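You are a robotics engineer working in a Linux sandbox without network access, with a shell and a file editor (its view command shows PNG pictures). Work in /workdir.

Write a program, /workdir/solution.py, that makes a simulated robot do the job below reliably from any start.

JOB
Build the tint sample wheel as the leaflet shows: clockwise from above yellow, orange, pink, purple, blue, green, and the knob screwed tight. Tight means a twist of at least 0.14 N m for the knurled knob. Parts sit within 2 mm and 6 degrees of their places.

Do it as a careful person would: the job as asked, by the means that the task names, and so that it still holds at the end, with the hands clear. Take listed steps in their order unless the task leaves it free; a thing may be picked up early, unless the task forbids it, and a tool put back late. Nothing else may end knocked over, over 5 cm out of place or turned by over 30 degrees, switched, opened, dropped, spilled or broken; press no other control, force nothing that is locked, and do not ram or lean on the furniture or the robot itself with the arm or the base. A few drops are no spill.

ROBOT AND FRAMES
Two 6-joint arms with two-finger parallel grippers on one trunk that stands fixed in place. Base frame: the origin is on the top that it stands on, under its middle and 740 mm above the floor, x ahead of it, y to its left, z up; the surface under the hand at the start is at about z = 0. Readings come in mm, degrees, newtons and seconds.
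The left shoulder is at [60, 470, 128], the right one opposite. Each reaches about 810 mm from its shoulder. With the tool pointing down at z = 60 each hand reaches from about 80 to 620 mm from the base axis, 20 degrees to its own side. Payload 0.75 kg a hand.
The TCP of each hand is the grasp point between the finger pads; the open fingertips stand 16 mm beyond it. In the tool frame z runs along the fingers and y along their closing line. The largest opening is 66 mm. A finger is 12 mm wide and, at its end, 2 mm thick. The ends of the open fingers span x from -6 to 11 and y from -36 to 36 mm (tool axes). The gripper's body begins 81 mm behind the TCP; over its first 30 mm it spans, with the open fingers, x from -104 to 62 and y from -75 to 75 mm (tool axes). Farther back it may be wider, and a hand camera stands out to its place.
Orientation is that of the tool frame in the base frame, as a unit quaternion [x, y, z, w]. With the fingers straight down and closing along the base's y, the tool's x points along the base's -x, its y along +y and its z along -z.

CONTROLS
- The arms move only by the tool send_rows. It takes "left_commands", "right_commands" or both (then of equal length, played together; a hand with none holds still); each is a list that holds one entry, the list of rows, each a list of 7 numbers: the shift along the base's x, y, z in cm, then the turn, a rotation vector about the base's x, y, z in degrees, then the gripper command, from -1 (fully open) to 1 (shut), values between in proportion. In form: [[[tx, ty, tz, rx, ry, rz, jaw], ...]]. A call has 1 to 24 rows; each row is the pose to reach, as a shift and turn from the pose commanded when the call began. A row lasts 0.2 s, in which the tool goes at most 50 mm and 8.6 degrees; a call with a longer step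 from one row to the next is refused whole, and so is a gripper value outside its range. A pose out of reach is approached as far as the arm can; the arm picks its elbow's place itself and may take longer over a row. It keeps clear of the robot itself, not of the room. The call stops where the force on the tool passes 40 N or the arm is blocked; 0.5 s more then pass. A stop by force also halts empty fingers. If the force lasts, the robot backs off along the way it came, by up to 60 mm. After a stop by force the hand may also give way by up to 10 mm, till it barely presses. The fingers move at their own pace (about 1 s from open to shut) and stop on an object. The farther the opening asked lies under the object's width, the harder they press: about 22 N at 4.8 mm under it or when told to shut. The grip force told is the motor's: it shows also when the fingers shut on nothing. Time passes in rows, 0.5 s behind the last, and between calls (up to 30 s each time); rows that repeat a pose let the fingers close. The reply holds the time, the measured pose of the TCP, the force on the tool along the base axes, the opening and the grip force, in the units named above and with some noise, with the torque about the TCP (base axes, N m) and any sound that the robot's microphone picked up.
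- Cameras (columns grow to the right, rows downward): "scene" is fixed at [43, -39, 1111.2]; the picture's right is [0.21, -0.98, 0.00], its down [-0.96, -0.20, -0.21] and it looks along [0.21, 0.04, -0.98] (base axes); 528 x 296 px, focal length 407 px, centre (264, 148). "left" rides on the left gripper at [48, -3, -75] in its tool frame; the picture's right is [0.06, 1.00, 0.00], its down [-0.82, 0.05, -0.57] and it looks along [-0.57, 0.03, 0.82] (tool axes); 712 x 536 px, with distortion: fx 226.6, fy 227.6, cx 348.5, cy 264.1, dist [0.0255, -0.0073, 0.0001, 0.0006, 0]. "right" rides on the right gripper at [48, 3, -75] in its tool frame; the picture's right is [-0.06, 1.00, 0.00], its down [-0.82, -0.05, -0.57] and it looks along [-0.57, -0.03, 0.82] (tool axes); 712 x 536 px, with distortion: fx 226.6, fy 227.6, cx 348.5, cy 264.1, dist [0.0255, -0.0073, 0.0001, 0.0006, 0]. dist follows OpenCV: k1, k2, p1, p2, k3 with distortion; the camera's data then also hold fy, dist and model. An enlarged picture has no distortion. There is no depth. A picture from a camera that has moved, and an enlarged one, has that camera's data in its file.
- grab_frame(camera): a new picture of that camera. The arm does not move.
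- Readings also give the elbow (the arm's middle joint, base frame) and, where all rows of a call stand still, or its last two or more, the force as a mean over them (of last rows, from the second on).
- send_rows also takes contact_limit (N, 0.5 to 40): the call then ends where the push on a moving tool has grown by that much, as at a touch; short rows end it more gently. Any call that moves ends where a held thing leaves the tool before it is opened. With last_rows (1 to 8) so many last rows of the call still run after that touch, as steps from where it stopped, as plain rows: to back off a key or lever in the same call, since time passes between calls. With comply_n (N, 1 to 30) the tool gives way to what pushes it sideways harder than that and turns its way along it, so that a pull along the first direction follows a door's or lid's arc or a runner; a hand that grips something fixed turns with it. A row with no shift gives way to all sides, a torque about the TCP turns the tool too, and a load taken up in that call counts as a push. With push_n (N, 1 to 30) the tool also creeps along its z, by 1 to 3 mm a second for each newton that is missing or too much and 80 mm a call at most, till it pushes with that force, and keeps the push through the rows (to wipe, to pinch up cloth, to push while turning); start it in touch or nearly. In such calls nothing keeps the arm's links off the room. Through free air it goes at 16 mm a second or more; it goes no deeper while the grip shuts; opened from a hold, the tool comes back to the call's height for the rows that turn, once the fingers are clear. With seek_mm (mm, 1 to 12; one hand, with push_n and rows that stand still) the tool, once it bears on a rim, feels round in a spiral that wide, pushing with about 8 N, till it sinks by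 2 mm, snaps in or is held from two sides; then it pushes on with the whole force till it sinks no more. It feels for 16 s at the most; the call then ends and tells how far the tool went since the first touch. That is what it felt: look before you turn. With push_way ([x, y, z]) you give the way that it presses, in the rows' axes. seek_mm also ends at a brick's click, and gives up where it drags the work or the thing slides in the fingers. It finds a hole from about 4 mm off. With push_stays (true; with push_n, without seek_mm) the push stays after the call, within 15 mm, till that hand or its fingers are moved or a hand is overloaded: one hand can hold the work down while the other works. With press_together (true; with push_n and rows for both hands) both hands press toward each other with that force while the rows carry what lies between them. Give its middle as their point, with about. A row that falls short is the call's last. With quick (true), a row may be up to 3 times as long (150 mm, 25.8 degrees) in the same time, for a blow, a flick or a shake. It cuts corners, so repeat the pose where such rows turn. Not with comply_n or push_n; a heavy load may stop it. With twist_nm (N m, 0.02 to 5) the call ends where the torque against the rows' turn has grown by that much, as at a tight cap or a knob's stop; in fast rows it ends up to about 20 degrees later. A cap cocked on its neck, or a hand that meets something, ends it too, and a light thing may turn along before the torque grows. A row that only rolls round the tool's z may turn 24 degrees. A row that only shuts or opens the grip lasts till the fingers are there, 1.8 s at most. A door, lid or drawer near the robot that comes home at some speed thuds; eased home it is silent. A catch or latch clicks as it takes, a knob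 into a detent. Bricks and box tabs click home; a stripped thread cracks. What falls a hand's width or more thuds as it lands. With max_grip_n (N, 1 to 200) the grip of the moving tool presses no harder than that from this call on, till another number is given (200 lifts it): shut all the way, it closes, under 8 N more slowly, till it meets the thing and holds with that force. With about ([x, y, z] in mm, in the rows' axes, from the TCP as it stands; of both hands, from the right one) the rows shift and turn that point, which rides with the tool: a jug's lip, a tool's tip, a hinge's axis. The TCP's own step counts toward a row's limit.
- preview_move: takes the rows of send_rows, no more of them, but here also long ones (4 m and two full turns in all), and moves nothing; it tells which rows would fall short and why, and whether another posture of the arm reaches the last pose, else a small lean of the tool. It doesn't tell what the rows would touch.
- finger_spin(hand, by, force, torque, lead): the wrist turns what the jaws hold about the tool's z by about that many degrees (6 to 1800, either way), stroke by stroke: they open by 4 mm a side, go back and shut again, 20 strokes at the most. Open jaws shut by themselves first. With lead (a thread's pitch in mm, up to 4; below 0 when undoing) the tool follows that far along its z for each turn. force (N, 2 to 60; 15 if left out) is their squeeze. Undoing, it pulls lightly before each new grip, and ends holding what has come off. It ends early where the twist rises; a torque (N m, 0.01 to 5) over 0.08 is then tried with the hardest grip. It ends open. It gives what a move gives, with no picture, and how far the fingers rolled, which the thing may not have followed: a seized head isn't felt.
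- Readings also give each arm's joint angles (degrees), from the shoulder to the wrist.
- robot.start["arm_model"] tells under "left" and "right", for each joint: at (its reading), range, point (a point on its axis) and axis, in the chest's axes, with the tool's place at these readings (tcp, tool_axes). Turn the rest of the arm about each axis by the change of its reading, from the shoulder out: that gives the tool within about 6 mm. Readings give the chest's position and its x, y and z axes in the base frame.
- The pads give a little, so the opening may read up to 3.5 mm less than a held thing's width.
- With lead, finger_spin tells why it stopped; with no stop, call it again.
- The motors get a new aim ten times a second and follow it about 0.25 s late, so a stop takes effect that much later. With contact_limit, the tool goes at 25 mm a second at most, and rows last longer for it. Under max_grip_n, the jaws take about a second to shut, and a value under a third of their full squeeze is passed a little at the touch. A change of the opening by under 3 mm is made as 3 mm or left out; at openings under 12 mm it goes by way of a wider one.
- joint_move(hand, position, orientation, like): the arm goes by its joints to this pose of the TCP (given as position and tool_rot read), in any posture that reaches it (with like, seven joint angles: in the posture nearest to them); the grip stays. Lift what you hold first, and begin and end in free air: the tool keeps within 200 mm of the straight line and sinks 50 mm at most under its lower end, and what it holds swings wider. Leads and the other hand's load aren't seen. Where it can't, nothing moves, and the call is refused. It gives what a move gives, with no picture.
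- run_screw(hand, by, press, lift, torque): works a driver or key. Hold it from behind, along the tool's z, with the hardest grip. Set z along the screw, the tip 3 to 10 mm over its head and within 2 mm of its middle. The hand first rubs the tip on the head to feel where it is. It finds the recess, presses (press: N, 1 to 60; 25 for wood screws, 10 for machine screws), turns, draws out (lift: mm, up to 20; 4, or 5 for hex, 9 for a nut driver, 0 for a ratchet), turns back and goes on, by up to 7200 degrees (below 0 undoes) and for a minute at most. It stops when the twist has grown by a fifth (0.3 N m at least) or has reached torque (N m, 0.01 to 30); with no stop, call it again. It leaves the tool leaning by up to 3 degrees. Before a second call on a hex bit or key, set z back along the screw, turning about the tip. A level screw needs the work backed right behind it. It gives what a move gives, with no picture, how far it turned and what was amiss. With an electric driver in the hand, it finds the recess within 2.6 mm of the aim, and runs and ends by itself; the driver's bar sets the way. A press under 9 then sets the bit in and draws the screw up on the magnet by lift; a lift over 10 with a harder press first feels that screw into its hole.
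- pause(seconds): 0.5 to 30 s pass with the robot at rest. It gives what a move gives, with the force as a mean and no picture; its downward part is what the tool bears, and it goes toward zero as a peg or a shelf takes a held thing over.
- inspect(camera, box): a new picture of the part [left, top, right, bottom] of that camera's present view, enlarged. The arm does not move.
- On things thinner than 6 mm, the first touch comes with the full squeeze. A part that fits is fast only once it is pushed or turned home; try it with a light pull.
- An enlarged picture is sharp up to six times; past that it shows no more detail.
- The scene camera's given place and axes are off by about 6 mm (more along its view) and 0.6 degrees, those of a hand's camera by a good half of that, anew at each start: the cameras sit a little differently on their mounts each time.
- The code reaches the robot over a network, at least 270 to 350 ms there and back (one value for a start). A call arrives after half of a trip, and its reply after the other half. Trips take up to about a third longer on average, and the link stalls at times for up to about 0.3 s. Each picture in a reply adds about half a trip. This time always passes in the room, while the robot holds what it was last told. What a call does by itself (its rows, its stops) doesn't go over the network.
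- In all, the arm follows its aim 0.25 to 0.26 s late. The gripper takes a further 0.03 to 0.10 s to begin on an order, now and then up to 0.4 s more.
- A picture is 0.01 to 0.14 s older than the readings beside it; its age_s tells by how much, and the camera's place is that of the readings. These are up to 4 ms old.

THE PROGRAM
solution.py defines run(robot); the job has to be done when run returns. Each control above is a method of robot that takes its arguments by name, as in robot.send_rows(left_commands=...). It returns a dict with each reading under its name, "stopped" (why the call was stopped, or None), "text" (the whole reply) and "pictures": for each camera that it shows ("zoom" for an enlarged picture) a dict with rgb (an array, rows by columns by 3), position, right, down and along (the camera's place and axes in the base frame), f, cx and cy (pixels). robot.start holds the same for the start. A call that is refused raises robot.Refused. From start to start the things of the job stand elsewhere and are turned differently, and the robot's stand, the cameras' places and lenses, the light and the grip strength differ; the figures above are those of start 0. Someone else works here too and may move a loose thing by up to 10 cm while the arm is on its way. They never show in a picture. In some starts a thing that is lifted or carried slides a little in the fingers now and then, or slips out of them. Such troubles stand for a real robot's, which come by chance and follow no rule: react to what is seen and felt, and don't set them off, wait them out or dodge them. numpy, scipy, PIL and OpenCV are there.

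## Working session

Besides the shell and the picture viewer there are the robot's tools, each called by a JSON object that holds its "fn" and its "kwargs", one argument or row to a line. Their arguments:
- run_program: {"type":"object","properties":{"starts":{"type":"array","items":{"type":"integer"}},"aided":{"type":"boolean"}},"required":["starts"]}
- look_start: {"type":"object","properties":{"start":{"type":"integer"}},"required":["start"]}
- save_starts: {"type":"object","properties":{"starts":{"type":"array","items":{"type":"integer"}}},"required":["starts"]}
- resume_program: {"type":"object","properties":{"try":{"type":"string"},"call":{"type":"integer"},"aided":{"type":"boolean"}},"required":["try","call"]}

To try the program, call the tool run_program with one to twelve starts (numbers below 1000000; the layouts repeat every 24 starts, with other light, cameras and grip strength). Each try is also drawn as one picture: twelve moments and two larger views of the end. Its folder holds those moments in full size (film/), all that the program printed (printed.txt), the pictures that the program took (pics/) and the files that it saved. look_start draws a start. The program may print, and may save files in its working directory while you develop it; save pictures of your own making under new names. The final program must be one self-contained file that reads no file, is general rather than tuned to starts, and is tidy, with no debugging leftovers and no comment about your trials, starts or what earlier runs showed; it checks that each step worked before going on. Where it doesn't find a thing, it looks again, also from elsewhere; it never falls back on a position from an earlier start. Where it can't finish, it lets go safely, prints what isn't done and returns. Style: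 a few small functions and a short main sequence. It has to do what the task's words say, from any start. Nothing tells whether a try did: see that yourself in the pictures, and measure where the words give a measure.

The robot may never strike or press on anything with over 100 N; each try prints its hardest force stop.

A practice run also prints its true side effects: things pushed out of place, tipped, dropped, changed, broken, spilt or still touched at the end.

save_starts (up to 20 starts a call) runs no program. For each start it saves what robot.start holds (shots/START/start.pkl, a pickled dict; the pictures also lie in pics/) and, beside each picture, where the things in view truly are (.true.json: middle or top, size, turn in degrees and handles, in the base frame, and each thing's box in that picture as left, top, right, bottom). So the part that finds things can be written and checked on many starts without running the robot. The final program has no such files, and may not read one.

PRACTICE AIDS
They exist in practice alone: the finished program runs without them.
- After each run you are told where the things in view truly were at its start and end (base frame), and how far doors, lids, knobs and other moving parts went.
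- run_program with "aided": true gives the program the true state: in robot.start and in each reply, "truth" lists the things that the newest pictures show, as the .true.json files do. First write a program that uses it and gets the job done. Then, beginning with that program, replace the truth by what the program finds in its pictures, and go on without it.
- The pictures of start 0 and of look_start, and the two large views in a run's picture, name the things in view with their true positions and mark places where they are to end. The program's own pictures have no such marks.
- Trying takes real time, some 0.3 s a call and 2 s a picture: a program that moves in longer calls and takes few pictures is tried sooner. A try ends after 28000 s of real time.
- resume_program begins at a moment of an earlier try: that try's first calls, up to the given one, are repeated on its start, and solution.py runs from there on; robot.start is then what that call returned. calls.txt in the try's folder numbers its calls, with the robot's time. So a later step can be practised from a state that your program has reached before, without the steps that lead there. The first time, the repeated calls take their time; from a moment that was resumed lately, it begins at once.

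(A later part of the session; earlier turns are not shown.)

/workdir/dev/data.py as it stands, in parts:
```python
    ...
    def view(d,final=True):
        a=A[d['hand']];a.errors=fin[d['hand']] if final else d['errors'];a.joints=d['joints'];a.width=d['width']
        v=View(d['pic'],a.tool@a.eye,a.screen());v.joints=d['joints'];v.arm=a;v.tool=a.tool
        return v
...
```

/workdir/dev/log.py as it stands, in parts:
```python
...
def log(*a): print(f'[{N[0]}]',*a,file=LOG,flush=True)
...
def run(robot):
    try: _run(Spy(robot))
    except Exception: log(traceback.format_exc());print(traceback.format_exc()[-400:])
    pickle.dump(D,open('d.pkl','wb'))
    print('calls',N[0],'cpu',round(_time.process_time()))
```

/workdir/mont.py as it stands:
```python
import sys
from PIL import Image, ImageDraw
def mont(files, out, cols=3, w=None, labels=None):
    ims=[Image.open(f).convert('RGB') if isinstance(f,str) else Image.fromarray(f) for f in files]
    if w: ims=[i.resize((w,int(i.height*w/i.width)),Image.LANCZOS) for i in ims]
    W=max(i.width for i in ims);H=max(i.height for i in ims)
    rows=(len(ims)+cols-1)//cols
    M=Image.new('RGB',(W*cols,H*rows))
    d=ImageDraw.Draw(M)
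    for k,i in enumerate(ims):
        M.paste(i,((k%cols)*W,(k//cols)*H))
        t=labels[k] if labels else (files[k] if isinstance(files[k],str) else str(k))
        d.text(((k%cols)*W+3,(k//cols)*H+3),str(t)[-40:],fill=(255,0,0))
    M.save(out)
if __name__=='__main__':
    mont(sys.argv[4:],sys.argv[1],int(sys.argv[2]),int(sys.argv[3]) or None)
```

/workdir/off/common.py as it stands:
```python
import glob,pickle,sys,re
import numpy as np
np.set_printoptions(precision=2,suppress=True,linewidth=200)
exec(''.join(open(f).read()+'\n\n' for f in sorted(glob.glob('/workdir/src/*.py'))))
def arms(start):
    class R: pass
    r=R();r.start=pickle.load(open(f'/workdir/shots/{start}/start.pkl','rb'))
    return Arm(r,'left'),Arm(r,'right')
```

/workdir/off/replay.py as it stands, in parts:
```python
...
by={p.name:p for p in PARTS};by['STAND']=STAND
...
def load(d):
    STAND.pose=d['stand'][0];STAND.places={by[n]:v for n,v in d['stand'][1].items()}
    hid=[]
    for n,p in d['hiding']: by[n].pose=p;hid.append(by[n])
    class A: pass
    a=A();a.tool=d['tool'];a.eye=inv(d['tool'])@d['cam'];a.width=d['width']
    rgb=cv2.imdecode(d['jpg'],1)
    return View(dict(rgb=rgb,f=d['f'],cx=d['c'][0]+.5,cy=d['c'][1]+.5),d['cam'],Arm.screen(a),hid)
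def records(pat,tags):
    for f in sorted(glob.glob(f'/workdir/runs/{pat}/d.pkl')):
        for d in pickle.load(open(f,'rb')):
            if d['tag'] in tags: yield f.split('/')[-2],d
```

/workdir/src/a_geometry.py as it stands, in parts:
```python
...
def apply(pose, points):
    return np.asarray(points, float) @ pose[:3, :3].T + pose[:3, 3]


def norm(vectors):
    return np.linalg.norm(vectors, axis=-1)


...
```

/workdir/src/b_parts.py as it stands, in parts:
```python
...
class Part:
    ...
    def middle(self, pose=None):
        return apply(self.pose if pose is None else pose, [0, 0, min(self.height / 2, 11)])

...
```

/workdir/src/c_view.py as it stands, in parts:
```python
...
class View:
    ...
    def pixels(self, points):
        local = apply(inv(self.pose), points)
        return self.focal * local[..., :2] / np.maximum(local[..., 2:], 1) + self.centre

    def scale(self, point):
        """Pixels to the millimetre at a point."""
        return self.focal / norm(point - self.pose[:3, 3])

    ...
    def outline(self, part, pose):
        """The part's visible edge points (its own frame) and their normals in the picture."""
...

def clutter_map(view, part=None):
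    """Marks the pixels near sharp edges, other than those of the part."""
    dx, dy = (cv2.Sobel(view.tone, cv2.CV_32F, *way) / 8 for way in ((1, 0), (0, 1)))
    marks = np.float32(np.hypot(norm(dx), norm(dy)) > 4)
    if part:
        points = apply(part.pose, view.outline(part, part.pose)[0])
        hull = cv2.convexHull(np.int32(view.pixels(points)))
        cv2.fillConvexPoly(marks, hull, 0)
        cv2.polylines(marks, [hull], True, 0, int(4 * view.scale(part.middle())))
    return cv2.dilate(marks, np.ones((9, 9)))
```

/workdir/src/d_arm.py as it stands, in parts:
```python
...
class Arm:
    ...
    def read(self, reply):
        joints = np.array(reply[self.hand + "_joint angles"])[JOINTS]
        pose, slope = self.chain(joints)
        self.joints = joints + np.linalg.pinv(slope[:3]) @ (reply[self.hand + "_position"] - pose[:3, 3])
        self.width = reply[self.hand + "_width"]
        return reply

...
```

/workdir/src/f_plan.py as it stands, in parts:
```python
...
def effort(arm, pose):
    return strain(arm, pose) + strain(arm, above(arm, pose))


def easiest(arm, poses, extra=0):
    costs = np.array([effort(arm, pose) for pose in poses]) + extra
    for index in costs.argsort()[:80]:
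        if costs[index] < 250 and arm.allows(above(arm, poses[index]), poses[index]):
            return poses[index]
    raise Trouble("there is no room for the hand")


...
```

```bash
cd /workdir; for n in 3 7 30 32 29 35; do echo "== $n"; sed -n '/> screw_down/,$p' runs/027_start$n/log.txt | grep -E 'feeling_stroke|sight_knob' | grep -v '^ *>' | tail -8; done; ls runs/027_start3 | head -20; cat dev/log.py
```

```text
== 3
[774] > feeling_stroke right
[844] < feeling_stroke 0.11
[847] > sight_knob right 7
[848] < sight_knob -0.18
[848] > feeling_stroke right
[863] < feeling_stroke 0.24
[865] > sight_knob right 7
[866] < sight_knob -0.12
== 7
[611] > sight_knob right 7
[612] < sight_knob 2.29
[624] > sight_knob right 7
[625] < sight_knob 1.08
[625] > feeling_stroke right
[691] < feeling_stroke 0.27
[694] > sight_knob right 7
[695] < sight_knob 0.23
== 30
[759] > feeling_stroke right
[824] < feeling_stroke 0.07
[827] > sight_knob right 7
[828] < sight_knob -0.10
[828] > feeling_stroke right
[845] < feeling_stroke 0.30
[847] > sight_knob right 7
[848] < sight_knob -0.24
== 32
[648] > feeling_stroke right
[717] < feeling_stroke 0.07
[720] > sight_knob right 7
[721] < sight_knob -0.08
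[721] > feeling_stroke right
[742] < feeling_stroke 0.27
[744] > sight_knob right 7
[745] < sight_knob 0.02
== 29
[666] > feeling_stroke right
[735] < feeling_stroke 0.06
[738] > sight_knob right 7
[739] < sight_knob -0.28
[739] > feeling_stroke right
[761] < feeling_stroke 0.24
[763] > sight_knob right 7
[764] < sight_knob -0.14
== 35
[566] > sight_knob right 7
[567] < sight_knob 2.01
[576] > sight_knob right 7
[577] < sight_knob 0.90
[577] > feeling_stroke right
[637] < feeling_stroke 0.25
[640] > sight_knob right 7
[641] < sight_knob 0.06
calls.txt
d.pkl
film
film.png
log.txt
pics
printed.txt
solution.py
state_050_spacer.pkl
state_094_lens.pkl
state_130_yellow.pkl
state_168_orange.pkl
state_205_pink.pkl
state_242_purple.pkl
state_279_blue.pkl
state_312_green.pkl
state_391_yellow.pkl
state_394_orange.pkl
state_398_pink.pkl
state_401_purple.pkl
import pickle,traceback,time as _time
np.set_printoptions(precision=2,suppress=True,linewidth=200)
LOG=open('log.txt','w')
N=[0];T=[0];D=[];TRUTH={};LAST=[None];TAG=['']
def log(*a): print(f'[{N[0]}]',*a,file=LOG,flush=True)
class Spy:
    def __init__(s,r): s.r=r
    def __getattr__(s,k):
        f=getattr(s.r,k)
        if k in('start','Refused'): return f
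        def g(**kw):
            r=LAST[0]=f(**kw);N[0]+=1
            for t in r.get('truth') or []: TRUTH[t['name']]=t
            if r.get('stopped'): log('STOPPED',k,r['stopped'],r['right_elbow'],r['right_position'],r['left_position'])
            elif k=='preview_move':
                if 'short' in r['text']: log('PREVIEW',r['text'][:200])
            elif k not in('send_rows','inspect','grab_frame'): log(k)
            elif k=='send_rows' and any(w in r['text'] for w in('sound','heard','thud','click','short')): log('TEXT',[l for l in r['text'].splitlines() if not l.startswith(('left_','right_','chest','t:'))])
            return r
        return g
def short(x):
    if isinstance(x,(Part,)): return x.name
    if isinstance(x,Arm): return x.hand
    if isinstance(x,Stand): return 'STAND'
    if isinstance(x,np.ndarray) and x.shape==(4,4): return f'<{x[:3,3]} z{x[:3,2]}>'
    if isinstance(x,(View,)): return 'view'
    if isinstance(x,(float,np.floating)): return f'{x:.2f}'
    if isinstance(x,(list,tuple)): return f'[{len(x)}]'
    return str(x)[:60]
def wrap(name):
    f=globals()[name]
    def g(*a,**k):
        TAG.append(name);log('>',name,*map(short,a))
        try: r=f(*a,**k)
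        except Exception as e: log('!',name,repr(e));raise
        finally: TAG.pop()
        if r is not None and not isinstance(r,View): log('<',name,short(r))
        return r
    globals()[name]=g
for _n in 'prepare calibrate find find_stand pick plan_grasp measure_load set_down insert is_seated back_off fit release screw_down sight_knob quick_stroke feeling_stroke'.split():
    if _n in globals(): wrap(_n)
_locate=locate
def locate(view,part,guesses,reach,*a,**k):
    r=_locate(view,part,guesses,reach,*a,**k)
    if TAG[-1]!='calibrate' or r[1]<0.7:
        g=guesses[len(guesses)//2]
        log('   locate',short(part),f'sup {r[1]:.2f} n {len(r[2][0]) if r[2] else 0}',short(r[0]),'' if r[0] is None or len(guesses)>25 else f'd {gap(g,r[0])}')
        im=view.rgb.copy()
        if r[0] is not None:
            for u in view.pixels(apply(r[0],view.outline(part,r[0])[0])): cv2.circle(im,tuple(int(x) for x in u.round()),1,(255,0,0),-1)
        cv2.imwrite(f'v{N[0]:03d}_{TAG[-1]}.jpg',im[...,::-1],[1,85])
        D.append(dict(n=N[0],tag=TAG[-1],part=short(part),jpg=cv2.imencode('.jpg',view.rgb,[1,97])[1],f=view.focal,c=view.centre,cam=view.pose,tool=getattr(view,'tool',None),width=getattr(view,'width',66),guesses=guesses,reach=reach,out=r[0],
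            stand=(STAND.pose,{p.name:v for p,v in STAND.places.items()}),hiding=[(short(h),h.pose) for h in view.hiding]))
    return r
_look=Arm.look
def look(s,*a):
    v=_look(s,*a);v.tool=s.tool;v.width=s.width;return v
Arm.look=look
_adj=adjust
def adjust(arm,s,f,foot):
    o=_adj(arm,s,f,foot)
    if f: log('   adjust',len(s),len(f),arm.errors,o)
    return o
_lower=Arm.lower;_follow=Arm.follow;TIP=[None]
def lower(s,goal,tip,*a,**k):
    TIP[0]=(tip,apply(goal,tip),goal)
    try: r=_lower(s,goal,tip,*a,**k)
    finally: TIP[0]=None
    log('   lower ->',short(r),'tilt',gap(goal,s.tool)[3:],'joints',s.joints.round(0));return r
def follow(s,path,*a,**k):
    r=_follow(s,path,*a,**k)
    if TIP[0]: log('      ',apply(s.tool,TIP[0][0])-TIP[0][1],'F',np.array(LAST[0][s.hand+'_force']))
    return r
Arm.lower=lower;Arm.follow=follow
_open=Arm.open_to
def open_to(s,w):
    _open(s,w);log('   open_to',short(float(w)),'->',s.width)
Arm.open_to=open_to
_roll=Arm.roll;TW=[]
def roll(s,to,**k):
    r=_roll(s,to,**k);TW.append(round(float(r),2))
    if abs(to)==STROKE or TAG[-1]!='feeling_stroke': log('   roll',to,'tcp',s.tool[:3,3],'tilt',s.tool[:2,2],TW);TW.clear()
    return r
Arm.roll=roll
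_centre=Arm.centre
def centre(s,tip,p):
    _centre(s,tip,p);log('   centre',apply(s.tool,tip)-p)
Arm.centre=centre
_co=carry_out
def carry_out(step,part,arm,other):
    import copy
    def dump(a):
        d={k:v for k,v in vars(a).items() if k not in('robot','overviews','held','lens')};d['held']=a.held and a.held.name;return d
    pickle.dump(dict(arms={a.hand:dump(a) for a in(arm,other)},poses={p.name:p.pose for p in PARTS},stand=(STAND.pose,STAND.home,{p.name:v for p,v in STAND.places.items()})),open(f'state_{N[0]:03d}_{part.name.split()[0]}.pkl','wb'))
    return _co(step,part,arm,other)
_run=run
def run(robot):
    try: _run(Spy(robot))
    except Exception: log(traceback.format_exc());print(traceback.format_exc()[-400:])
    pickle.dump(D,open('d.pkl','wb'))
    print('calls',N[0],'cpu',round(_time.process_time()))
```

```bash
cd /workdir; for n in 3 30; do echo "== $n"; grep -n -B22 -A3 '! pick' runs/027_start$n/log.txt | cut -c1-220; done
```

```text
== 3
256-[304]        [ 0.08 -0.5   6.89] F [1.  3.  1.5]
257-[305]        [0.43 0.35 3.51] F [-0.3  3.1  2.7]
258-[306]        [ 0.72 -0.63 -0.08] F [1.2 1.3 1.5]
259-[306]    lower -> -0.08 tilt [-0.46  0.19  0.21] joints [ 67.  18. 103.  -3.  27.  12.]
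260-[306] < insert <[265.22 -10.51  60.55] z[ 0.25  0.44 -0.87]>
261-[306] > release right blue lens
262-[307]    open_to 52.50 -> 52.9
263-[308] > is_seated right blue lens
264-[311]    locate STAND sup 0.68 n 708 <[311.72 -53.97  -0.77] z[-0.   -0.01  1.  ]> d [-0.08 -0.77  0.15 -0.58  0.04  0.01]
265-[312]    locate blue lens sup 0.90 n 124 <[267.57  -8.44  35.45] z[ 0. -0.  1.]> d [ 0.2  -0.5   0.07 -0.23  0.17  0.  ]
266-[312] < is_seated True
267-[312] < fit True
268-[312] > fit right green lens
269-[312] > is_seated right green lens
270-[312] < is_seated False
271-[312] > find right green lens
272-[317]    locate green lens sup 0.91 n 131 <[ 126.34 -268.65   -1.17] z[ 0.01 -0.    1.  ]> 
273-[317] > pick right green lens view
274-[317] > plan_grasp right green lens view 60.50
275-[318] < plan_grasp <[ 124.64 -266.82   22.33] z[-0.  0. -1.]>
276-[319]    open_to 60.50 -> 60.8
277-[324]    locate green lens sup 0.04 n 6 <[ 131.97 -261.78   -4.88] z[ 0.01 -0.    1.  ]> d [ 5.63  6.87 -3.71 -0.    0.    0.  ]
278:[324] ! pick Trouble('it is no longer where it was')
279-[324] ! fit Trouble('it is no longer where it was')
280-[324] > back_off left
281-[324] > back_off right
== 30
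181-[237]        [-0.03 -0.96  3.72] F [-1.4 -1.   1.9]
182-[238]        [0.39 0.26 2.57] F [-1.2 -0.6  2.1]
183-[239]        [ 0.51  0.91 -0.09] F [1.7 1.2 1.9]
184-[239]    lower -> -0.09 tilt [ 0.2   0.13 -0.27] joints [50. 26. 85.  2. 67. -0.]
185-[239] < insert <[ 353.75 -111.51   58.61] z[-0.02 -0.01 -1.  ]>
186-[239] > release right orange lens
187-[240]    open_to 52.50 -> 52.8
188-[241] > is_seated right orange lens
189-[244]    locate STAND sup 0.84 n 624 <[357.6  -48.05  -0.14] z[ 0. -0.  1.]> d [ 0.03  0.05  0.45  0.11 -0.02  0.42]
190-[245]    locate orange lens sup 0.88 n 59 <[ 354.01 -112.41   36.43] z[0.01 0.05 1.  ]> d [-0.01 -0.29  0.88 -3.22  0.1   0.01]
191-[245] < is_seated True
192-[245] < fit True
193-[245] > fit right pink lens
194-[245] > is_seated right pink lens
195-[245] < is_seated False
196-[245] > find right pink lens
197-[250]    locate pink lens sup 0.82 n 121 <[ 302.17 -458.04    8.76] z[-0.   -0.52  0.86]> 
198-[250] > pick right pink lens view
199-[250] > plan_grasp right pink lens view 60.50
200-[251] < plan_grasp <[ 302.16 -468.33   32.17] z[ 0.    0.02 -1.  ]>
201-[252]    open_to 60.50 -> 60.6
202-[257]    locate pink lens sup 0.10 n 16 <[ 303.24 -463.91   13.81] z[-0.   -0.52  0.85]> d [ 1.07 -5.88  5.05  0.02  0.    0.  ]
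203:[257] ! pick Trouble('it is no longer where it was')
204-[257] ! fit Trouble('it is no longer where it was')
205-[257] > back_off left
206-[257] > back_off right
--
328-[409] < is_seated True
329-[409] < fit True
330-[409] > fit right green lens
331-[409] > is_seated right green lens
332-[409] < is_seated False
333-[409] > find right green lens
334-[414]    locate green lens sup 0.94 n 135 <[ 206.83 -306.65    0.24] z[ 0.   -0.01  1.  ]> 
335-[414] > pick right green lens view
336-[414] > plan_grasp right green lens view 60.50
337-[415] < plan_grasp <[ 206.91 -306.1    24.88] z[ 0.02  0.17 -0.98]>
338-[416]    open_to 60.50 -> 60.6
339-[421]    locate green lens sup 0.93 n 131 <[ 207.24 -307.14    0.4 ] z[ 0.   -0.01  1.  ]> d [ 0.41 -0.49  0.16 -0.4  -0.01  0.  ]
340-[422]        [-0.99  0.68 11.9 ] F [ 0.6 -0.8  2. ]
341-[423]        [-0.62 -0.31  9.88] F [0.9 2.7 1.5]
342-[424]        [0.65 0.14 7.55] F [2.6 0.7 0.5]
343-[425]        [-0.62  0.05  4.78] F [1.8 2.1 4.1]
344-[426]        [0.34 0.94 4.23] F [-1.4 -2.8 12.7]
345-[427]        [0.5  0.91 3.9 ] F [-4.5 -1.9 19.6]
346-[428]        [0.69 0.85 3.62] F [-5.  -3.2 22.5]
347-[429]        [0.73 1.11 3.39] F [-5.8 -3.5 25.9]
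348-[430]        [0.97 1.19 3.15] F [-7.2 -5.3 34.5]
349-[430]    lower -> 3.15 tilt [ 0.4  -1.14  0.91] joints [ 43. -17. 150.  11.  35. -46.]
350:[430] ! pick Trouble('the fingers met something')
351-[430] ! fit Trouble('the fingers met something')
352-[430] > back_off left
353-[430] > back_off right
```

View /workdir/runs/027_start30/film.png

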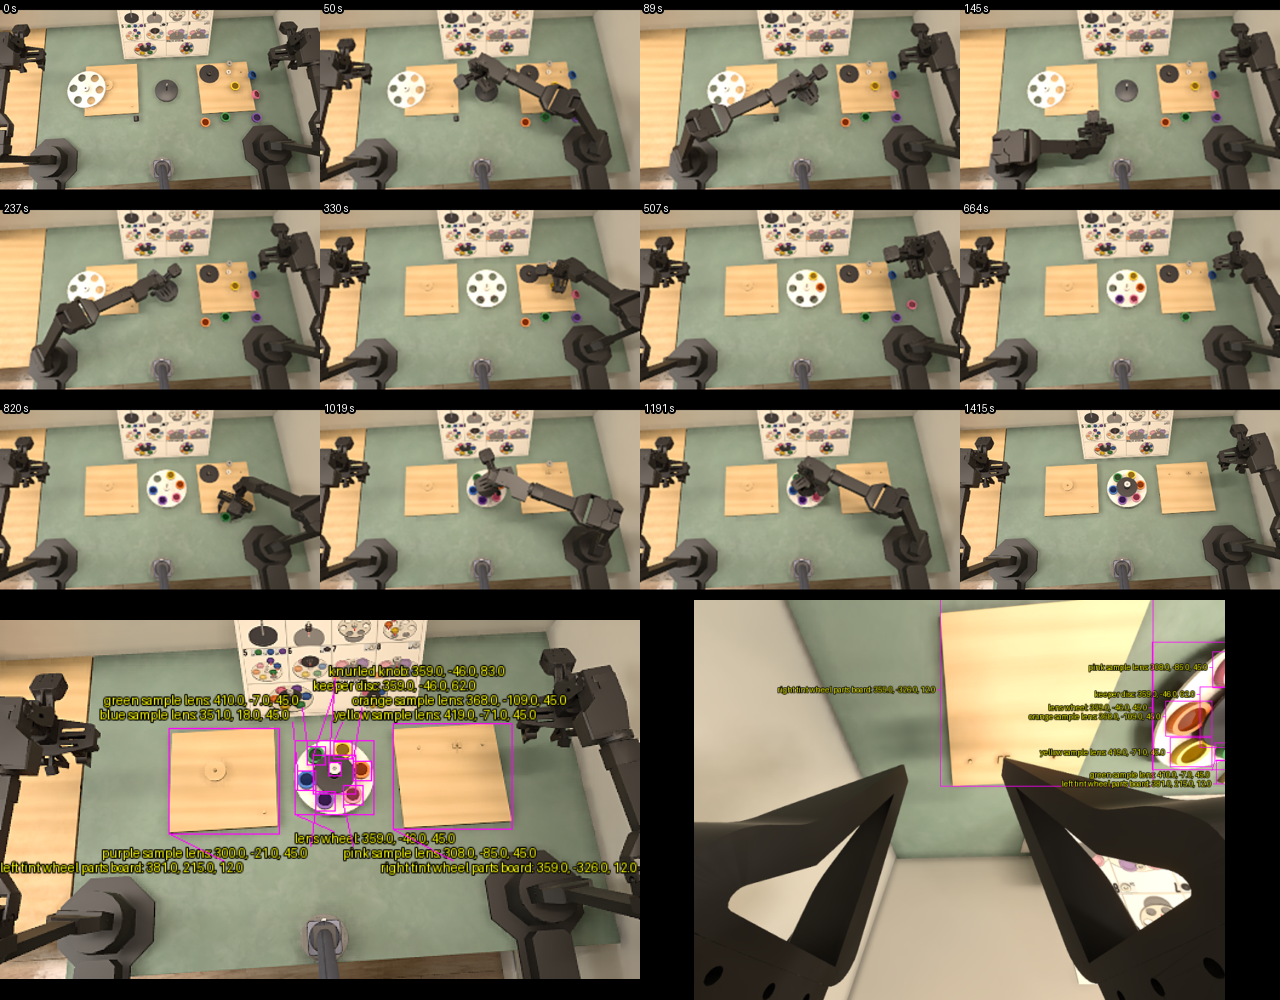

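```bash
cd /workdir; python3 mont.py /tmp/m.png 3 420 runs/027_start3/v317* runs/027_start3/v324* runs/027_start30/v250* runs/027_start30/v257* runs/027_start30/v414* runs/027_start30/v421*; sed -n '353,420p' runs/027_start30/log.txt | cut -c1-200
```

```text
[430] > back_off right
[433] > find_stand right
[437]    locate STAND sup 0.77 n 824 <[357.39 -48.84  -0.45] z[-0.  0.  1.]> d [-0.07 -0.32 -0.2   0.03 -0.01 -0.01]
[437] > fit right green lens
[437] > is_seated right green lens
[437] < is_seated False
[437] > find right green lens
[442]    locate green lens sup 0.94 n 135 <[ 206.94 -306.7     0.53] z[ 0.   -0.01  1.  ]> 
[442] > pick right green lens view
[442] > plan_grasp right green lens view 60.50
[443] < plan_grasp <[ 209.71 -308.55   25.89] z[-0.42  0.28 -0.87]>
[444]    open_to 60.50 -> 60.6
[449]    locate green lens sup 0.89 n 125 <[ 207.   -306.8     0.25] z[ 0.   -0.01  1.  ]> d [ 0.06 -0.1  -0.28 -0.37  0.12  0.  ]
[450]        [-0.24 -0.24 12.22] F [-3.7 -0.3  1.4]
[451]        [2.03 0.7  9.07] F [1.7 0.9 1.4]
[452]        [-0.13 -0.29  7.53] F [2.8 2.2 0.1]
[453]        [0.81 0.16 5.15] F [1.6 0.7 2. ]
[454]        [-0.89 -0.47  2.03] F [1.4 1.4 1.6]
[455]        [-0.9   0.02  0.81] F [ 2.6 -1.1  6.2]
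[456]        [-0.86  0.22  0.56] F [-0.5 -2.1  7.3]
[456]    lower -> 0.56 tilt [ 0.23  0.31 -0.02] joints [  24.   -0.  140.   31.   59. -139.]
[457]    open_to 0.00 -> 41.8
[458] > insert right green lens
[463] > measure_load right green lens
[464]    locate green lens sup 0.88 n 127 <[407.43  -7.52  67.73] z[-0.   -0.01  1.  ]> d [ 0.7  -0.74  2.44  0.51 -0.19 -0.  ]
[465]    locate STAND sup 0.77 n 300 <[357.14 -48.53  -0.47] z[ 0.01 -0.    1.  ]> d [-0.25  0.31 -0.02  0.24  0.52  0.19]
[466]        [-2.85 -1.75  7.28] F [-6.9 -5.1 -0.1]
[467]        [2.82 1.76 8.31] F [0.3 2.1 2.2]
[468]        [-0.22 -1.55  5.66] F [-1.1 -0.3  0.1]
[469]        [1.07 0.4  5.54] F [0.8 1.9 2.7]
[470]        [-0.24  0.48  4.06] F [1.3 1.8 1.1]
[471]        [0.09 0.12 1.16] F [1.7 1.2 2.2]
[472]        [0.35 0.81 0.86] F [3.4 2.8 4.2]
[473]        [0.48 1.06 0.77] F [4.5 4.2 6.4]
[474]        [0.44 0.99 0.77] F [5.6 6.8 5.5]
[475]        [0.53 0.77 0.67] F [4.7 6.9 4.8]
[475]    lower -> 0.67 tilt [ 0.59  0.57 -0.36] joints [ 48.  31.  81.  24.  41. -39.]
[475] < insert <[406.14 -12.71  60.83] z[ 0.11  0.48 -0.87]>
[475] > release right green lens
[476]    open_to 52.50 -> 52.5
[477] > is_seated right green lens
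[482]    locate STAND sup 0.73 n 778 <[357.74 -48.49  -0.22] z[-0.  0.  1.]> d [ 0.6   0.04  0.24 -0.28 -0.49 -0.24]
[483]    locate green lens sup 0.99 n 116 <[408.09  -8.94  35.85] z[0. 0. 1.]> d [ 0.29 -0.25 -0.   -0.11  0.24 -0.  ]
[483] < is_seated True
[483] < fit True
[483] > fit right yellow lens
[483] > is_seated right yellow lens
[486]    locate STAND sup 0.83 n 897 <[357.14 -48.52  -0.14] z[ 0. -0.  1.]> d [-0.6  -0.02  0.09  0.16  0.24  0.01]
[487]    locate yellow lens sup 0.84 n 123 <[416.8  -72.49  35.91] z[0.01 0.01 1.  ]> d [ 0.09 -0.38  0.17 -0.46  0.21  0.  ]
[487] < is_seated True
[487] < fit False
[487] > fit right orange lens
[487] > is_seated right orange lens
[491]    locate STAND sup 0.85 n 887 <[357.85 -48.75  -0.43] z[-0.01  0.    1.  ]> d [ 0.7  -0.23 -0.29 -0.18 -0.41  0.05]
[492]    locate orange lens sup 0.86 n 125 <[ 366.78 -111.66   35.83] z[0. 0. 1.]> d [-0.28  0.33  0.09 -0.08  0.43 -0.  ]
[492] < is_seated True
[492] < fit False
[492] > fit right pink lens
[492] > is_seated right pink lens
[494]    locate STAND sup 0.84 n 890 <[357.9  -48.86  -0.42] z[-0.01  0.    1.  ]> d [ 0.05 -0.11  0.   -0.   -0.01  0.  ]
[495]    locate pink lens sup 0.86 n 68 <[306.74 -88.82  36.74] z[0.02 0.02 1.  ]> d [-0.84 -0.22  1.39 -1.15  1.51 -0.01]
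[495] < is_seated True
[495] < fit False
[495] > fit right purple lens
[495] > is_seated right purple lens
[499]    locate STAND sup 0.84 n 894 <[357.58 -48.53   0.09] z[ 0. -0.  1.]> d [-0.32  0.33  0.51  0.2   0.4  -0.06]
[500]    locate purple lens sup 0.90 n 131 <[297.98 -25.23  36.16] z[0. 0. 1.]> d [-0.13 -0.19 -0.04 -0.37  0.07  0.  ]
[500] < is_seated True
```

View /tmp/m.png

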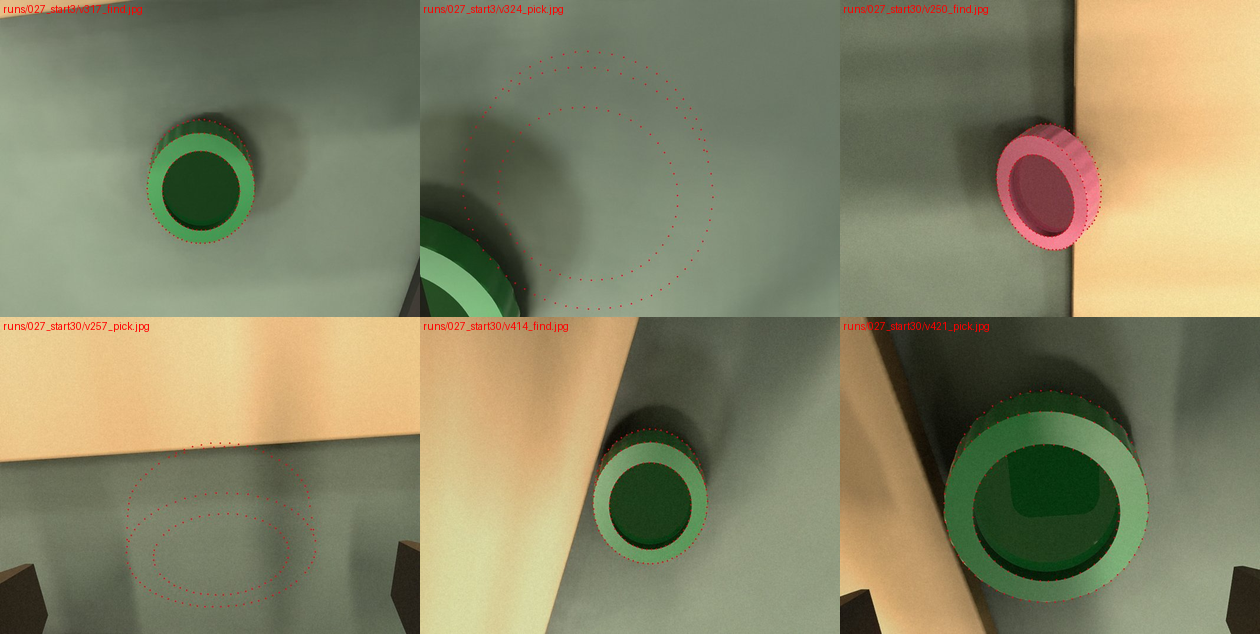

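```bash
cd /workdir; cat dev/resume.py dev/k4.py build.py; cat off/replay.py off/r2.py; ls runs/027_start7/state*; ls shots; grep -n -B3 -A3 'slipped\|made out' runs/025_start8/log.txt | head -40
```

```text
def restore(robot,start,state):
    s0=pickle.load(open(f'/workdir/shots/{start}/start.pkl','rb'))
    st=pickle.load(open(state,'rb'))
    class R: pass
    r=R();r.start=s0
    arms=[]
    for h in('left','right'):
        a=Arm(r,h);vars(a).update(st['arms'][h]);a.robot=robot;a.held=None;arms.append(a)
    by={p.name:p for p in PARTS}
    for n,p in st['poses'].items(): by[n].pose=p
    STAND.pose,STAND.home=st['stand'][:2];STAND.places={by[n]:v for n,v in st['stand'][2].items()}
    return arms
def truth():
    log('  TRUTH',[(n.split()[-1],np.round(t['centre'],1).tolist(),t.get('yaw')) for n,t in TRUTH.items() if any(w in n for w in('foot','lens wheel','knob','stand'))])
def run(robot):
    try: _k(Spy(robot))
    except Exception: log(traceback.format_exc());print(traceback.format_exc()[-600:])
def _k(robot):
    left,arm=restore(robot,5,'/workdir/runs/023_start5/state_574_knurled.pkl')
    knob=KNOB
    STAND.places.pop(knob, None)
    upright = pointing((0, 0, 0), bearing(STAND.pose[:3, 3] - arm.shoulder))
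    travel(arm, at(upright, apply(STAND.pose, 145 * UP)))
    arm.open_to(52)
    arm.take_aim()
    sight_knob(arm, 16);truth()
    PINCH[0]=0
    arm.lower(at(upright, apply(knob.pose, RIM) - apply(upright, PINCH)), PINCH, 14)
    def sweep_(way,see):
        for a in way*np.arange(-120,161,40):
            _roll(arm,a)
            s=f'   a {a} tcp {arm.tool[:3,3]} F {np.array(LAST[0]["right_force"])} M {LAST[0]["right_moment"]} w {arm.width}'
            if see:
                v=arm.look(apply(arm.tool,[0,0,10]),22)
                pose,sup,_=_locate(v,KNOB,[at(knob.pose,knob.pose[:3,3]+z*UP) for z in (-1,0)],5)
                if pose is not None: s+=f' knob {pose[:3,3]} in tool {apply(inv(arm.tool),apply(pose,RIM))} {sup:.2f}'
            log(s)
    arm.roll(160)
    for k in range(4):
        arm.open_to(52)
        if k==0: sweep_(-1,True)
        else: arm.roll(-160)
        sight_knob(arm,7);truth()
        take_hold(arm)
        arm.nudge(PINCH, apply(arm.tool, PINCH) - 1.5 * UP)
        if k<2: sweep_(1,True)
        else: arm.roll(160)
    arm.open_to(52);sight_knob(arm,7);truth()
import sys,glob
src=''.join(open(f).read().rstrip('\n')+'\n\n\n' for f in sorted(glob.glob('/workdir/src/*.py'))).rstrip('\n')+'\n'
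for f in sys.argv[1:]: src+='\n\n'+open(f).read()
open('/workdir/solution.py','w').write(src)
compile(src,'solution.py','exec')
print(len(src.splitlines()),'lines')
exec(open('/workdir/off/common.py').read())
DBG=[]
by={p.name:p for p in PARTS};by['STAND']=STAND
_,ARM=arms(0)
def load(d):
    STAND.pose=d['stand'][0];STAND.places={by[n]:v for n,v in d['stand'][1].items()}
    hid=[]
    for n,p in d['hiding']: by[n].pose=p;hid.append(by[n])
    class A: pass
    a=A();a.tool=d['tool'];a.eye=inv(d['tool'])@d['cam'];a.width=d['width']
    rgb=cv2.imdecode(d['jpg'],1)
    return View(dict(rgb=rgb,f=d['f'],cx=d['c'][0]+.5,cy=d['c'][1]+.5),d['cam'],Arm.screen(a),hid)
def records(pat,tags):
    for f in sorted(glob.glob(f'/workdir/runs/{pat}/d.pkl')):
        for d in pickle.load(open(f,'rb')):
            if d['tag'] in tags: yield f.split('/')[-2],d
exec(open('/workdir/off/replay.py').read())
for run,d in records(sys.argv[1],('pick',)):
    v=load(d);part=by[d['part']];g=d['guesses'][0];s=f"{run} {d['n']} {part.name.split()[0]}"
    for f in(0.05,1,3):
        pose,sup,e=locate(v,part,d['guesses'],d['reach'],firm=[0.05]*3+[f,f,0.05])
        s+=' | none 0 0' if pose is None else f' | {sup:.2f} {angle(pose[:3,2],g[:3,2]):.1f} {norm(part.middle(pose)-part.middle(g)):.1f}'
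    print(s,flush=True)
runs/027_start7/state_051_spacer.pkl
runs/027_start7/state_134_lens.pkl
runs/027_start7/state_174_yellow.pkl
runs/027_start7/state_215_orange.pkl
runs/027_start7/state_256_pink.pkl
runs/027_start7/state_290_purple.pkl
runs/027_start7/state_330_blue.pkl
runs/027_start7/state_364_green.pkl
runs/027_start7/state_400_yellow.pkl
runs/027_start7/state_404_orange.pkl
runs/027_start7/state_408_pink.pkl
runs/027_start7/state_411_purple.pkl
runs/027_start7/state_415_blue.pkl
runs/027_start7/state_420_green.pkl
runs/027_start7/state_423_keeper.pkl
runs/027_start7/state_456_nylon.pkl
runs/027_start7/state_494_knurled.pkl
runs/027_start7/state_543_knurled.pkl
0
1
10
11
2
3
4
5
6
7
8
9
```

```bash
cd /workdir; grep -n '!' runs/025_start8/log.txt | head; cat runs/025_start8/printed.txt; grep -h '! ' runs/02[3-7]*/log.txt | sed 's/\[[0-9]*\]//' | sort | uniq -c | sort -rn; grep -h 'TEXT' runs/02[3-7]*/log.txt | cut -c1-200 | head -20
```

```text
71:[114] ! pick Trouble('stopped in row 7 (left hand): the held thing left the tool; the commanded pose is now the measured one')
72:[114] ! fit Trouble('stopped in row 7 (left hand): the held thing left the tool; the commanded pose is now the measured one')
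325:[330] ! pick Trouble('the fingers met something')
326:[330] ! fit Trouble('the fingers met something')
349:[349] ! pick Trouble('the fingers met something')
350:[349] ! fit Trouble('the fingers met something')
374:[369] ! pick Trouble('the fingers met something')
375:[369] ! fit Trouble('the fingers met something')
507:[480] ! pick Trouble('it is no longer where it was')
508:[480] ! fit Trouble('it is no longer where it was')
lens wheel: stopped in row 7 (left hand): the held thing left the tool; the commanded pose is now the measured one
green lens: the fingers met something
green lens: the fingers met something
green lens: the fingers met something
nylon washer: it is no longer where it was
calls 776 cpu 78
     15  ! pick Trouble('it is no longer where it was')
     15  ! fit Trouble('it is no longer where it was')
     11  ! pick Trouble('the fingers met something')
     11  ! fit Trouble('the fingers met something')
      5  ! calibrate Trouble('the foot was not seen often enough')
      2  ! fit Trouble('it was not found')
      2  ! find Trouble('it was not found')
      2  ! calibrate Trouble('a pose is out of reach')
      1  ! pick Trouble('the fingers did not close on it')
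      1  ! pick Trouble('stopped in row 7 (left hand): the held thing left the tool; the commanded pose is now the measured one')
      1  ! insert Trouble('the stand is no longer where it was')
      1  ! fit Trouble('the stand is no longer where it was')
      1  ! fit Trouble('the fingers did not close on it')
      1  ! fit Trouble('stopped in row 7 (left hand): the held thing left the tool; the commanded pose is now the measured one')
[441] TEXT ["right hand out of reach, approached as far as the arm can: row 2 (row 2: the arm would meet the robot's body; short by 7.0 mm and 1.0 degrees)", "right joints allow a turn about the tool'
[84] TEXT ["left hand out of reach, approached as far as the arm can: row 4 (row 4: the arm would meet the robot's body; short by 14.0 mm and 0.0 degrees)", "left joints allow a turn about the tool's 
[85] TEXT ["left hand out of reach, approached as far as the arm can: row 1 (row 1: the arm would meet the robot's body; short by 15.0 mm and 2.0 degrees)", "left joints allow a turn about the tool's 
[86] TEXT ["left hand out of reach, approached as far as the arm can: row 2 (row 2: the arm would meet the robot's body; short by 4.0 mm and 1.0 degrees)", "left joints allow a turn about the tool's z
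[416] TEXT ["right hand out of reach, approached as far as the arm can: row 1 (row 1: the arm would meet the robot's body; short by 18.0 mm and 2.0 degrees)", "right joints allow a turn about the tool
[418] TEXT ["right hand out of reach, approached as far as the arm can: row 1 (row 1: the arm would meet the robot's body; short by 10.0 mm and 1.0 degrees)", "right joints allow a turn about the tool
[419] TEXT ["right hand out of reach, approached as far as the arm can: row 1 (row 1: the arm would meet the robot's body; short by 3.0 mm and 1.0 degrees)", "right joints allow a turn about the tool'
[420] TEXT ["right hand out of reach, approached as far as the arm can: row 2 (row 2: the arm would meet the robot's body; short by 4.0 mm and 1.0 degrees)", "right joints allow a turn about the tool'
[438] TEXT ["right hand out of reach, approached as far as the arm can: row 1 (row 1: the arm would meet the robot's body; short by 19.0 mm and 2.0 degrees)", "right joints allow a turn about the tool
[440] TEXT ["right hand out of reach, approached as far as the arm can: row 1 (row 1: the arm would meet the robot's body; short by 10.0 mm and 1.0 degrees)", "right joints allow a turn about the tool
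[441] TEXT ["right hand out of reach, approached as far as the arm can: row 2 (row 2: the arm would meet the robot's body; short by 4.0 mm and 1.0 degrees)", "right joints allow a turn about the tool'
[442] TEXT ["right hand out of reach, approached as far as the arm can: row 2 (row 2: the arm would meet the robot's body; short by 5.0 mm and 1.0 degrees)", "right joints allow a turn about the tool'
[443] TEXT ["right hand out of reach, approached as far as the arm can: row 2 (row 2: the arm would meet the robot's body; short by 5.0 mm and 1.0 degrees)", "right joints allow a turn about the tool'
[444] TEXT ["right hand out of reach, approached as far as the arm can: row 2 (row 2: the arm would meet the robot's body; short by 5.0 mm and 1.0 degrees)", "right joints allow a turn about the tool'
[460] TEXT ["right hand out of reach, approached as far as the arm can: row 1 (row 1: the arm would meet the robot's body; short by 19.0 mm and 2.0 degrees)", "right joints allow a turn about the tool
[462] TEXT ["right hand out of reach, approached as far as the arm can: row 1 (row 1: the arm would meet the robot's body; short by 12.0 mm and 1.0 degrees)", "right joints allow a turn about the tool
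[463] TEXT ["right hand out of reach, approached as far as the arm can: row 1 (row 1: the arm would meet the robot's body; short by 4.0 mm and 1.0 degrees)", "right joints allow a turn about the tool'
[464] TEXT ["right hand out of reach, approached as far as the arm can: row 2 (row 2: the arm would meet the robot's body; short by 5.0 mm and 1.0 degrees)", "right joints allow a turn about the tool'
[465] TEXT ["right hand out of reach, approached as far as the arm can: row 2 (row 2: the arm would meet the robot's body; short by 4.0 mm and 1.0 degrees)", "right joints allow a turn about the tool'
[466] TEXT ["right hand out of reach, approached as far as the arm can: row 2 (row 2: the arm would meet the robot's body; short by 5.0 mm and 1.0 degrees)", "right joints allow a turn about the tool'
```

```bash
cd /workdir; cat off/common.py; python3 - <<'E'
import glob,re
out=[]
for f in sorted(glob.glob('runs/02[3-7]*/log.txt')):
    last=None
    for l in open(f):
        m=re.match(r'\[(\d+)\] > pick (\w+) (.*) view',l)
        if m: last=(int(m[1]),m[3])
        if '! pick' in l and ('met something' in l or 'not close' in l):
            print(f,last,l.strip()[:70]); out.append(f.replace('log.txt',f'v{last[0]:03d}_find.jpg'))
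import subprocess
subprocess.run(['python3','mont.py','/tmp/m.png','4','330']+out)
E
```

```text
import glob,pickle,sys,re
import numpy as np
np.set_printoptions(precision=2,suppress=True,linewidth=200)
exec(''.join(open(f).read()+'\n\n' for f in sorted(glob.glob('/workdir/src/*.py'))))
def arms(start):
    class R: pass
    r=R();r.start=pickle.load(open(f'/workdir/shots/{start}/start.pkl','rb'))
    return Arm(r,'left'),Arm(r,'right')
runs/023_start6/log.txt (126, 'spacer sleeve') [138] ! pick Trouble('the fingers did not close on it')
runs/023_start6/log.txt (434, 'purple lens') [445] ! pick Trouble('the fingers met something')
runs/025_start7/log.txt (410, 'purple lens') [422] ! pick Trouble('the fingers met something')
runs/025_start7/log.txt (432, 'purple lens') [444] ! pick Trouble('the fingers met something')
runs/025_start7/log.txt (454, 'purple lens') [468] ! pick Trouble('the fingers met something')
runs/025_start7/log.txt (478, 'purple lens') [495] ! pick Trouble('the fingers met something')
runs/025_start7/log.txt (529, 'purple lens') [542] ! pick Trouble('the fingers met something')
runs/025_start7/log.txt (574, 'purple lens') [593] ! pick Trouble('the fingers met something')
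runs/025_start8/log.txt (319, 'green lens') [330] ! pick Trouble('the fingers met something')
runs/025_start8/log.txt (338, 'green lens') [349] ! pick Trouble('the fingers met something')
runs/025_start8/log.txt (357, 'green lens') [369] ! pick Trouble('the fingers met something')
runs/027_start30/log.txt (414, 'green lens') [430] ! pick Trouble('the fingers met something')
```

View /tmp/m.png

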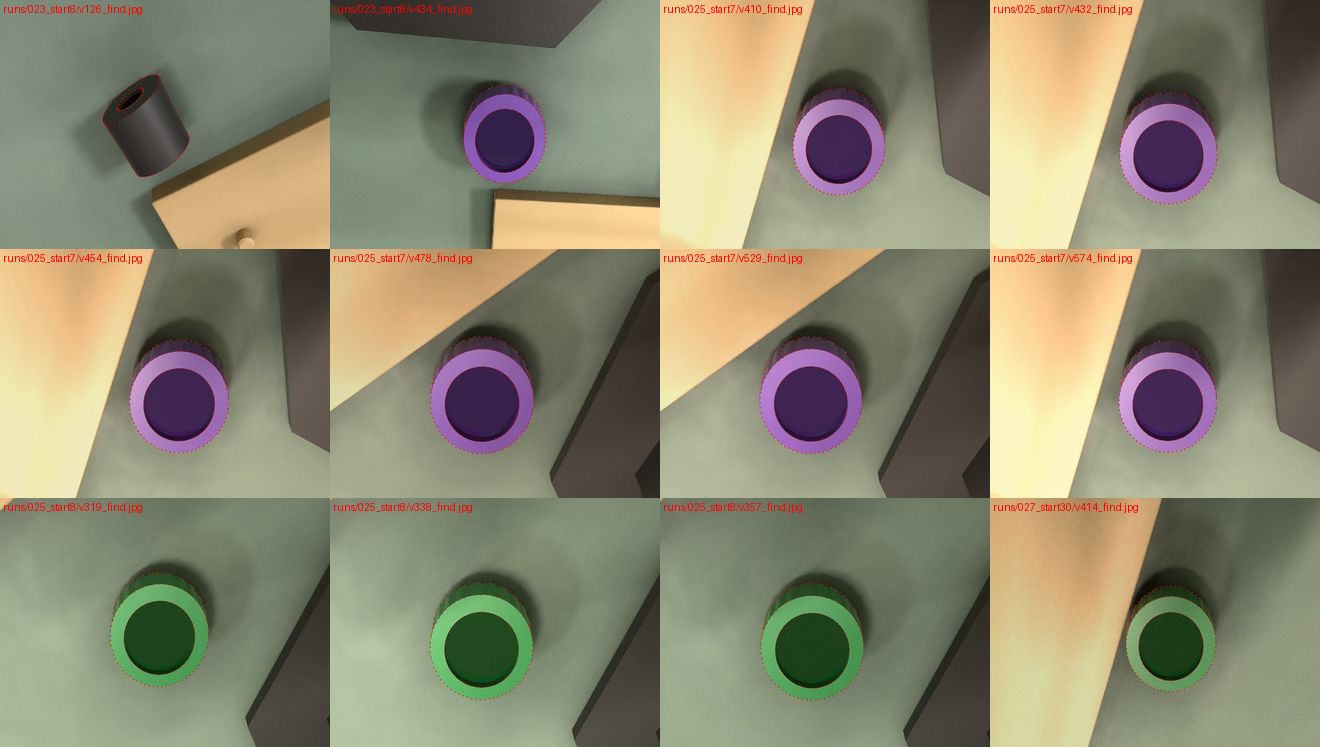

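```bash
cd /workdir; python3 - <<'E'
s=open('src/c_view.py').read()
i=s.index('def clutter_map')
s=s[:i]+'''def clutter_map(view, part=None):
    """Marks the pixels near sharp edges or of another tint than the ground, other than those of the part."""
    dx, dy = (cv2.Sobel(view.tone, cv2.CV_32F, *way) / 8 for way in ((1, 0), (0, 1)))
    tint = view.tone / view.tone.sum(2, keepdims=True)
    own, ground = np.zeros(tint.shape[:2], np.uint8), np.ones(tint.shape[:2], np.uint8)
    if part:
        hull = cv2.convexHull(np.int32(view.pixels(apply(part.pose, view.outline(part, part.pose)[0]))))
        margin = np.ones((int(3 * view.scale(part.middle())),) * 2)
        own = cv2.dilate(cv2.fillConvexPoly(own, hull, 1), margin)
        ground = cv2.dilate(own, margin, iterations=3) - own
    marks = (np.hypot(norm(dx), norm(dy)) > 4) | (norm(tint - np.median(tint[ground > 0], axis=0)) > 0.04)
    return cv2.dilate(np.float32(marks & (own == 0)), np.ones((9, 9)))
'''
open('src/c_view.py','w').write(s)
E
cat > off/r3.py <<'E'
exec(open('/workdir/off/replay.py').read())
ims=[]
for run,d in records(sys.argv[1],('find',)):
    if d['out'] is None: continue
    v=load(d);part=by[d['part']];part.pose=d['out']
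    m=clutter_map(v,part)
    im=v.rgb.copy();im[m>0]=im[m>0]//2+np.uint8([127,0,0])
    ims.append(cv2.resize(im[...,::-1],(200,150)))
ims=ims[:int(sys.argv[2])]
while len(ims)%8: ims.append(ims[0]*0)
cv2.imwrite('/tmp/m.png',np.vstack([np.hstack(ims[i:i+8]) for i in range(0,len(ims),8)]))
E
python3 off/r3.py '027_start3*' 56
```

```text
(no output)
```

View /tmp/m.png

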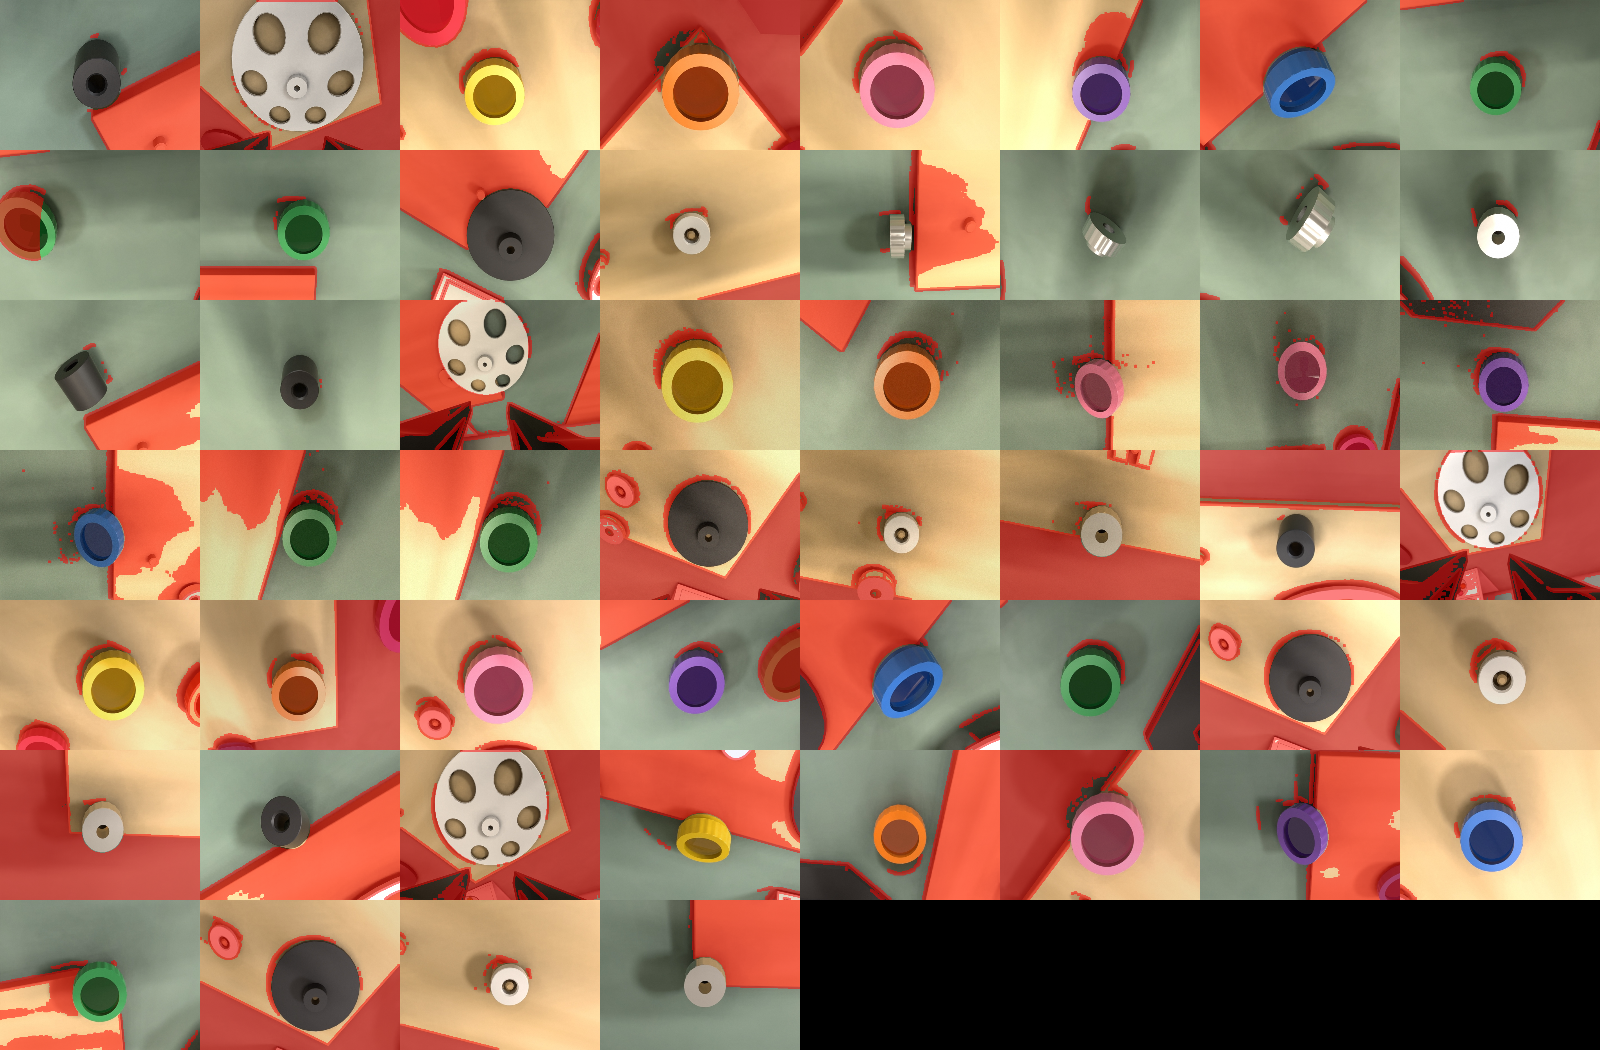

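```bash
cd /workdir; python3 - <<'E'
s=open('src/c_view.py').read()
s=s.replace('''    marks = (np.hypot(norm(dx), norm(dy)) > 4) | (norm(tint - np.median(tint[ground > 0], axis=0)) > 0.04)
    return cv2.dilate(np.float32(marks & (own == 0)), np.ones((9, 9)))
''','''    strange = norm(cv2.blur(tint, (7, 7)) - np.median(tint[ground > 0], axis=0)) > 0.02
    marks = np.maximum(np.hypot(norm(dx), norm(dy)) > 4, 0.3 * strange) * (1 - own)
    return cv2.dilate(np.float32(marks), np.ones((9, 9)))
''')
open('src/c_view.py','w').write(s)
s=open('src/f_plan.py').read()
s=s.replace('''    costs = np.array([effort(arm, pose) for pose in poses]) + extra
    for index in costs.argsort()[:80]:
        if costs[index] < 250 and''','''    efforts = np.array([effort(arm, pose) for pose in poses])
    for index in (efforts + extra).argsort()[:80]:
        if efforts[index] < 200 and''')
open('src/f_plan.py','w').write(s)
E
python3 off/r3.py '027_start3*' 48
```

```text
(no output)
```

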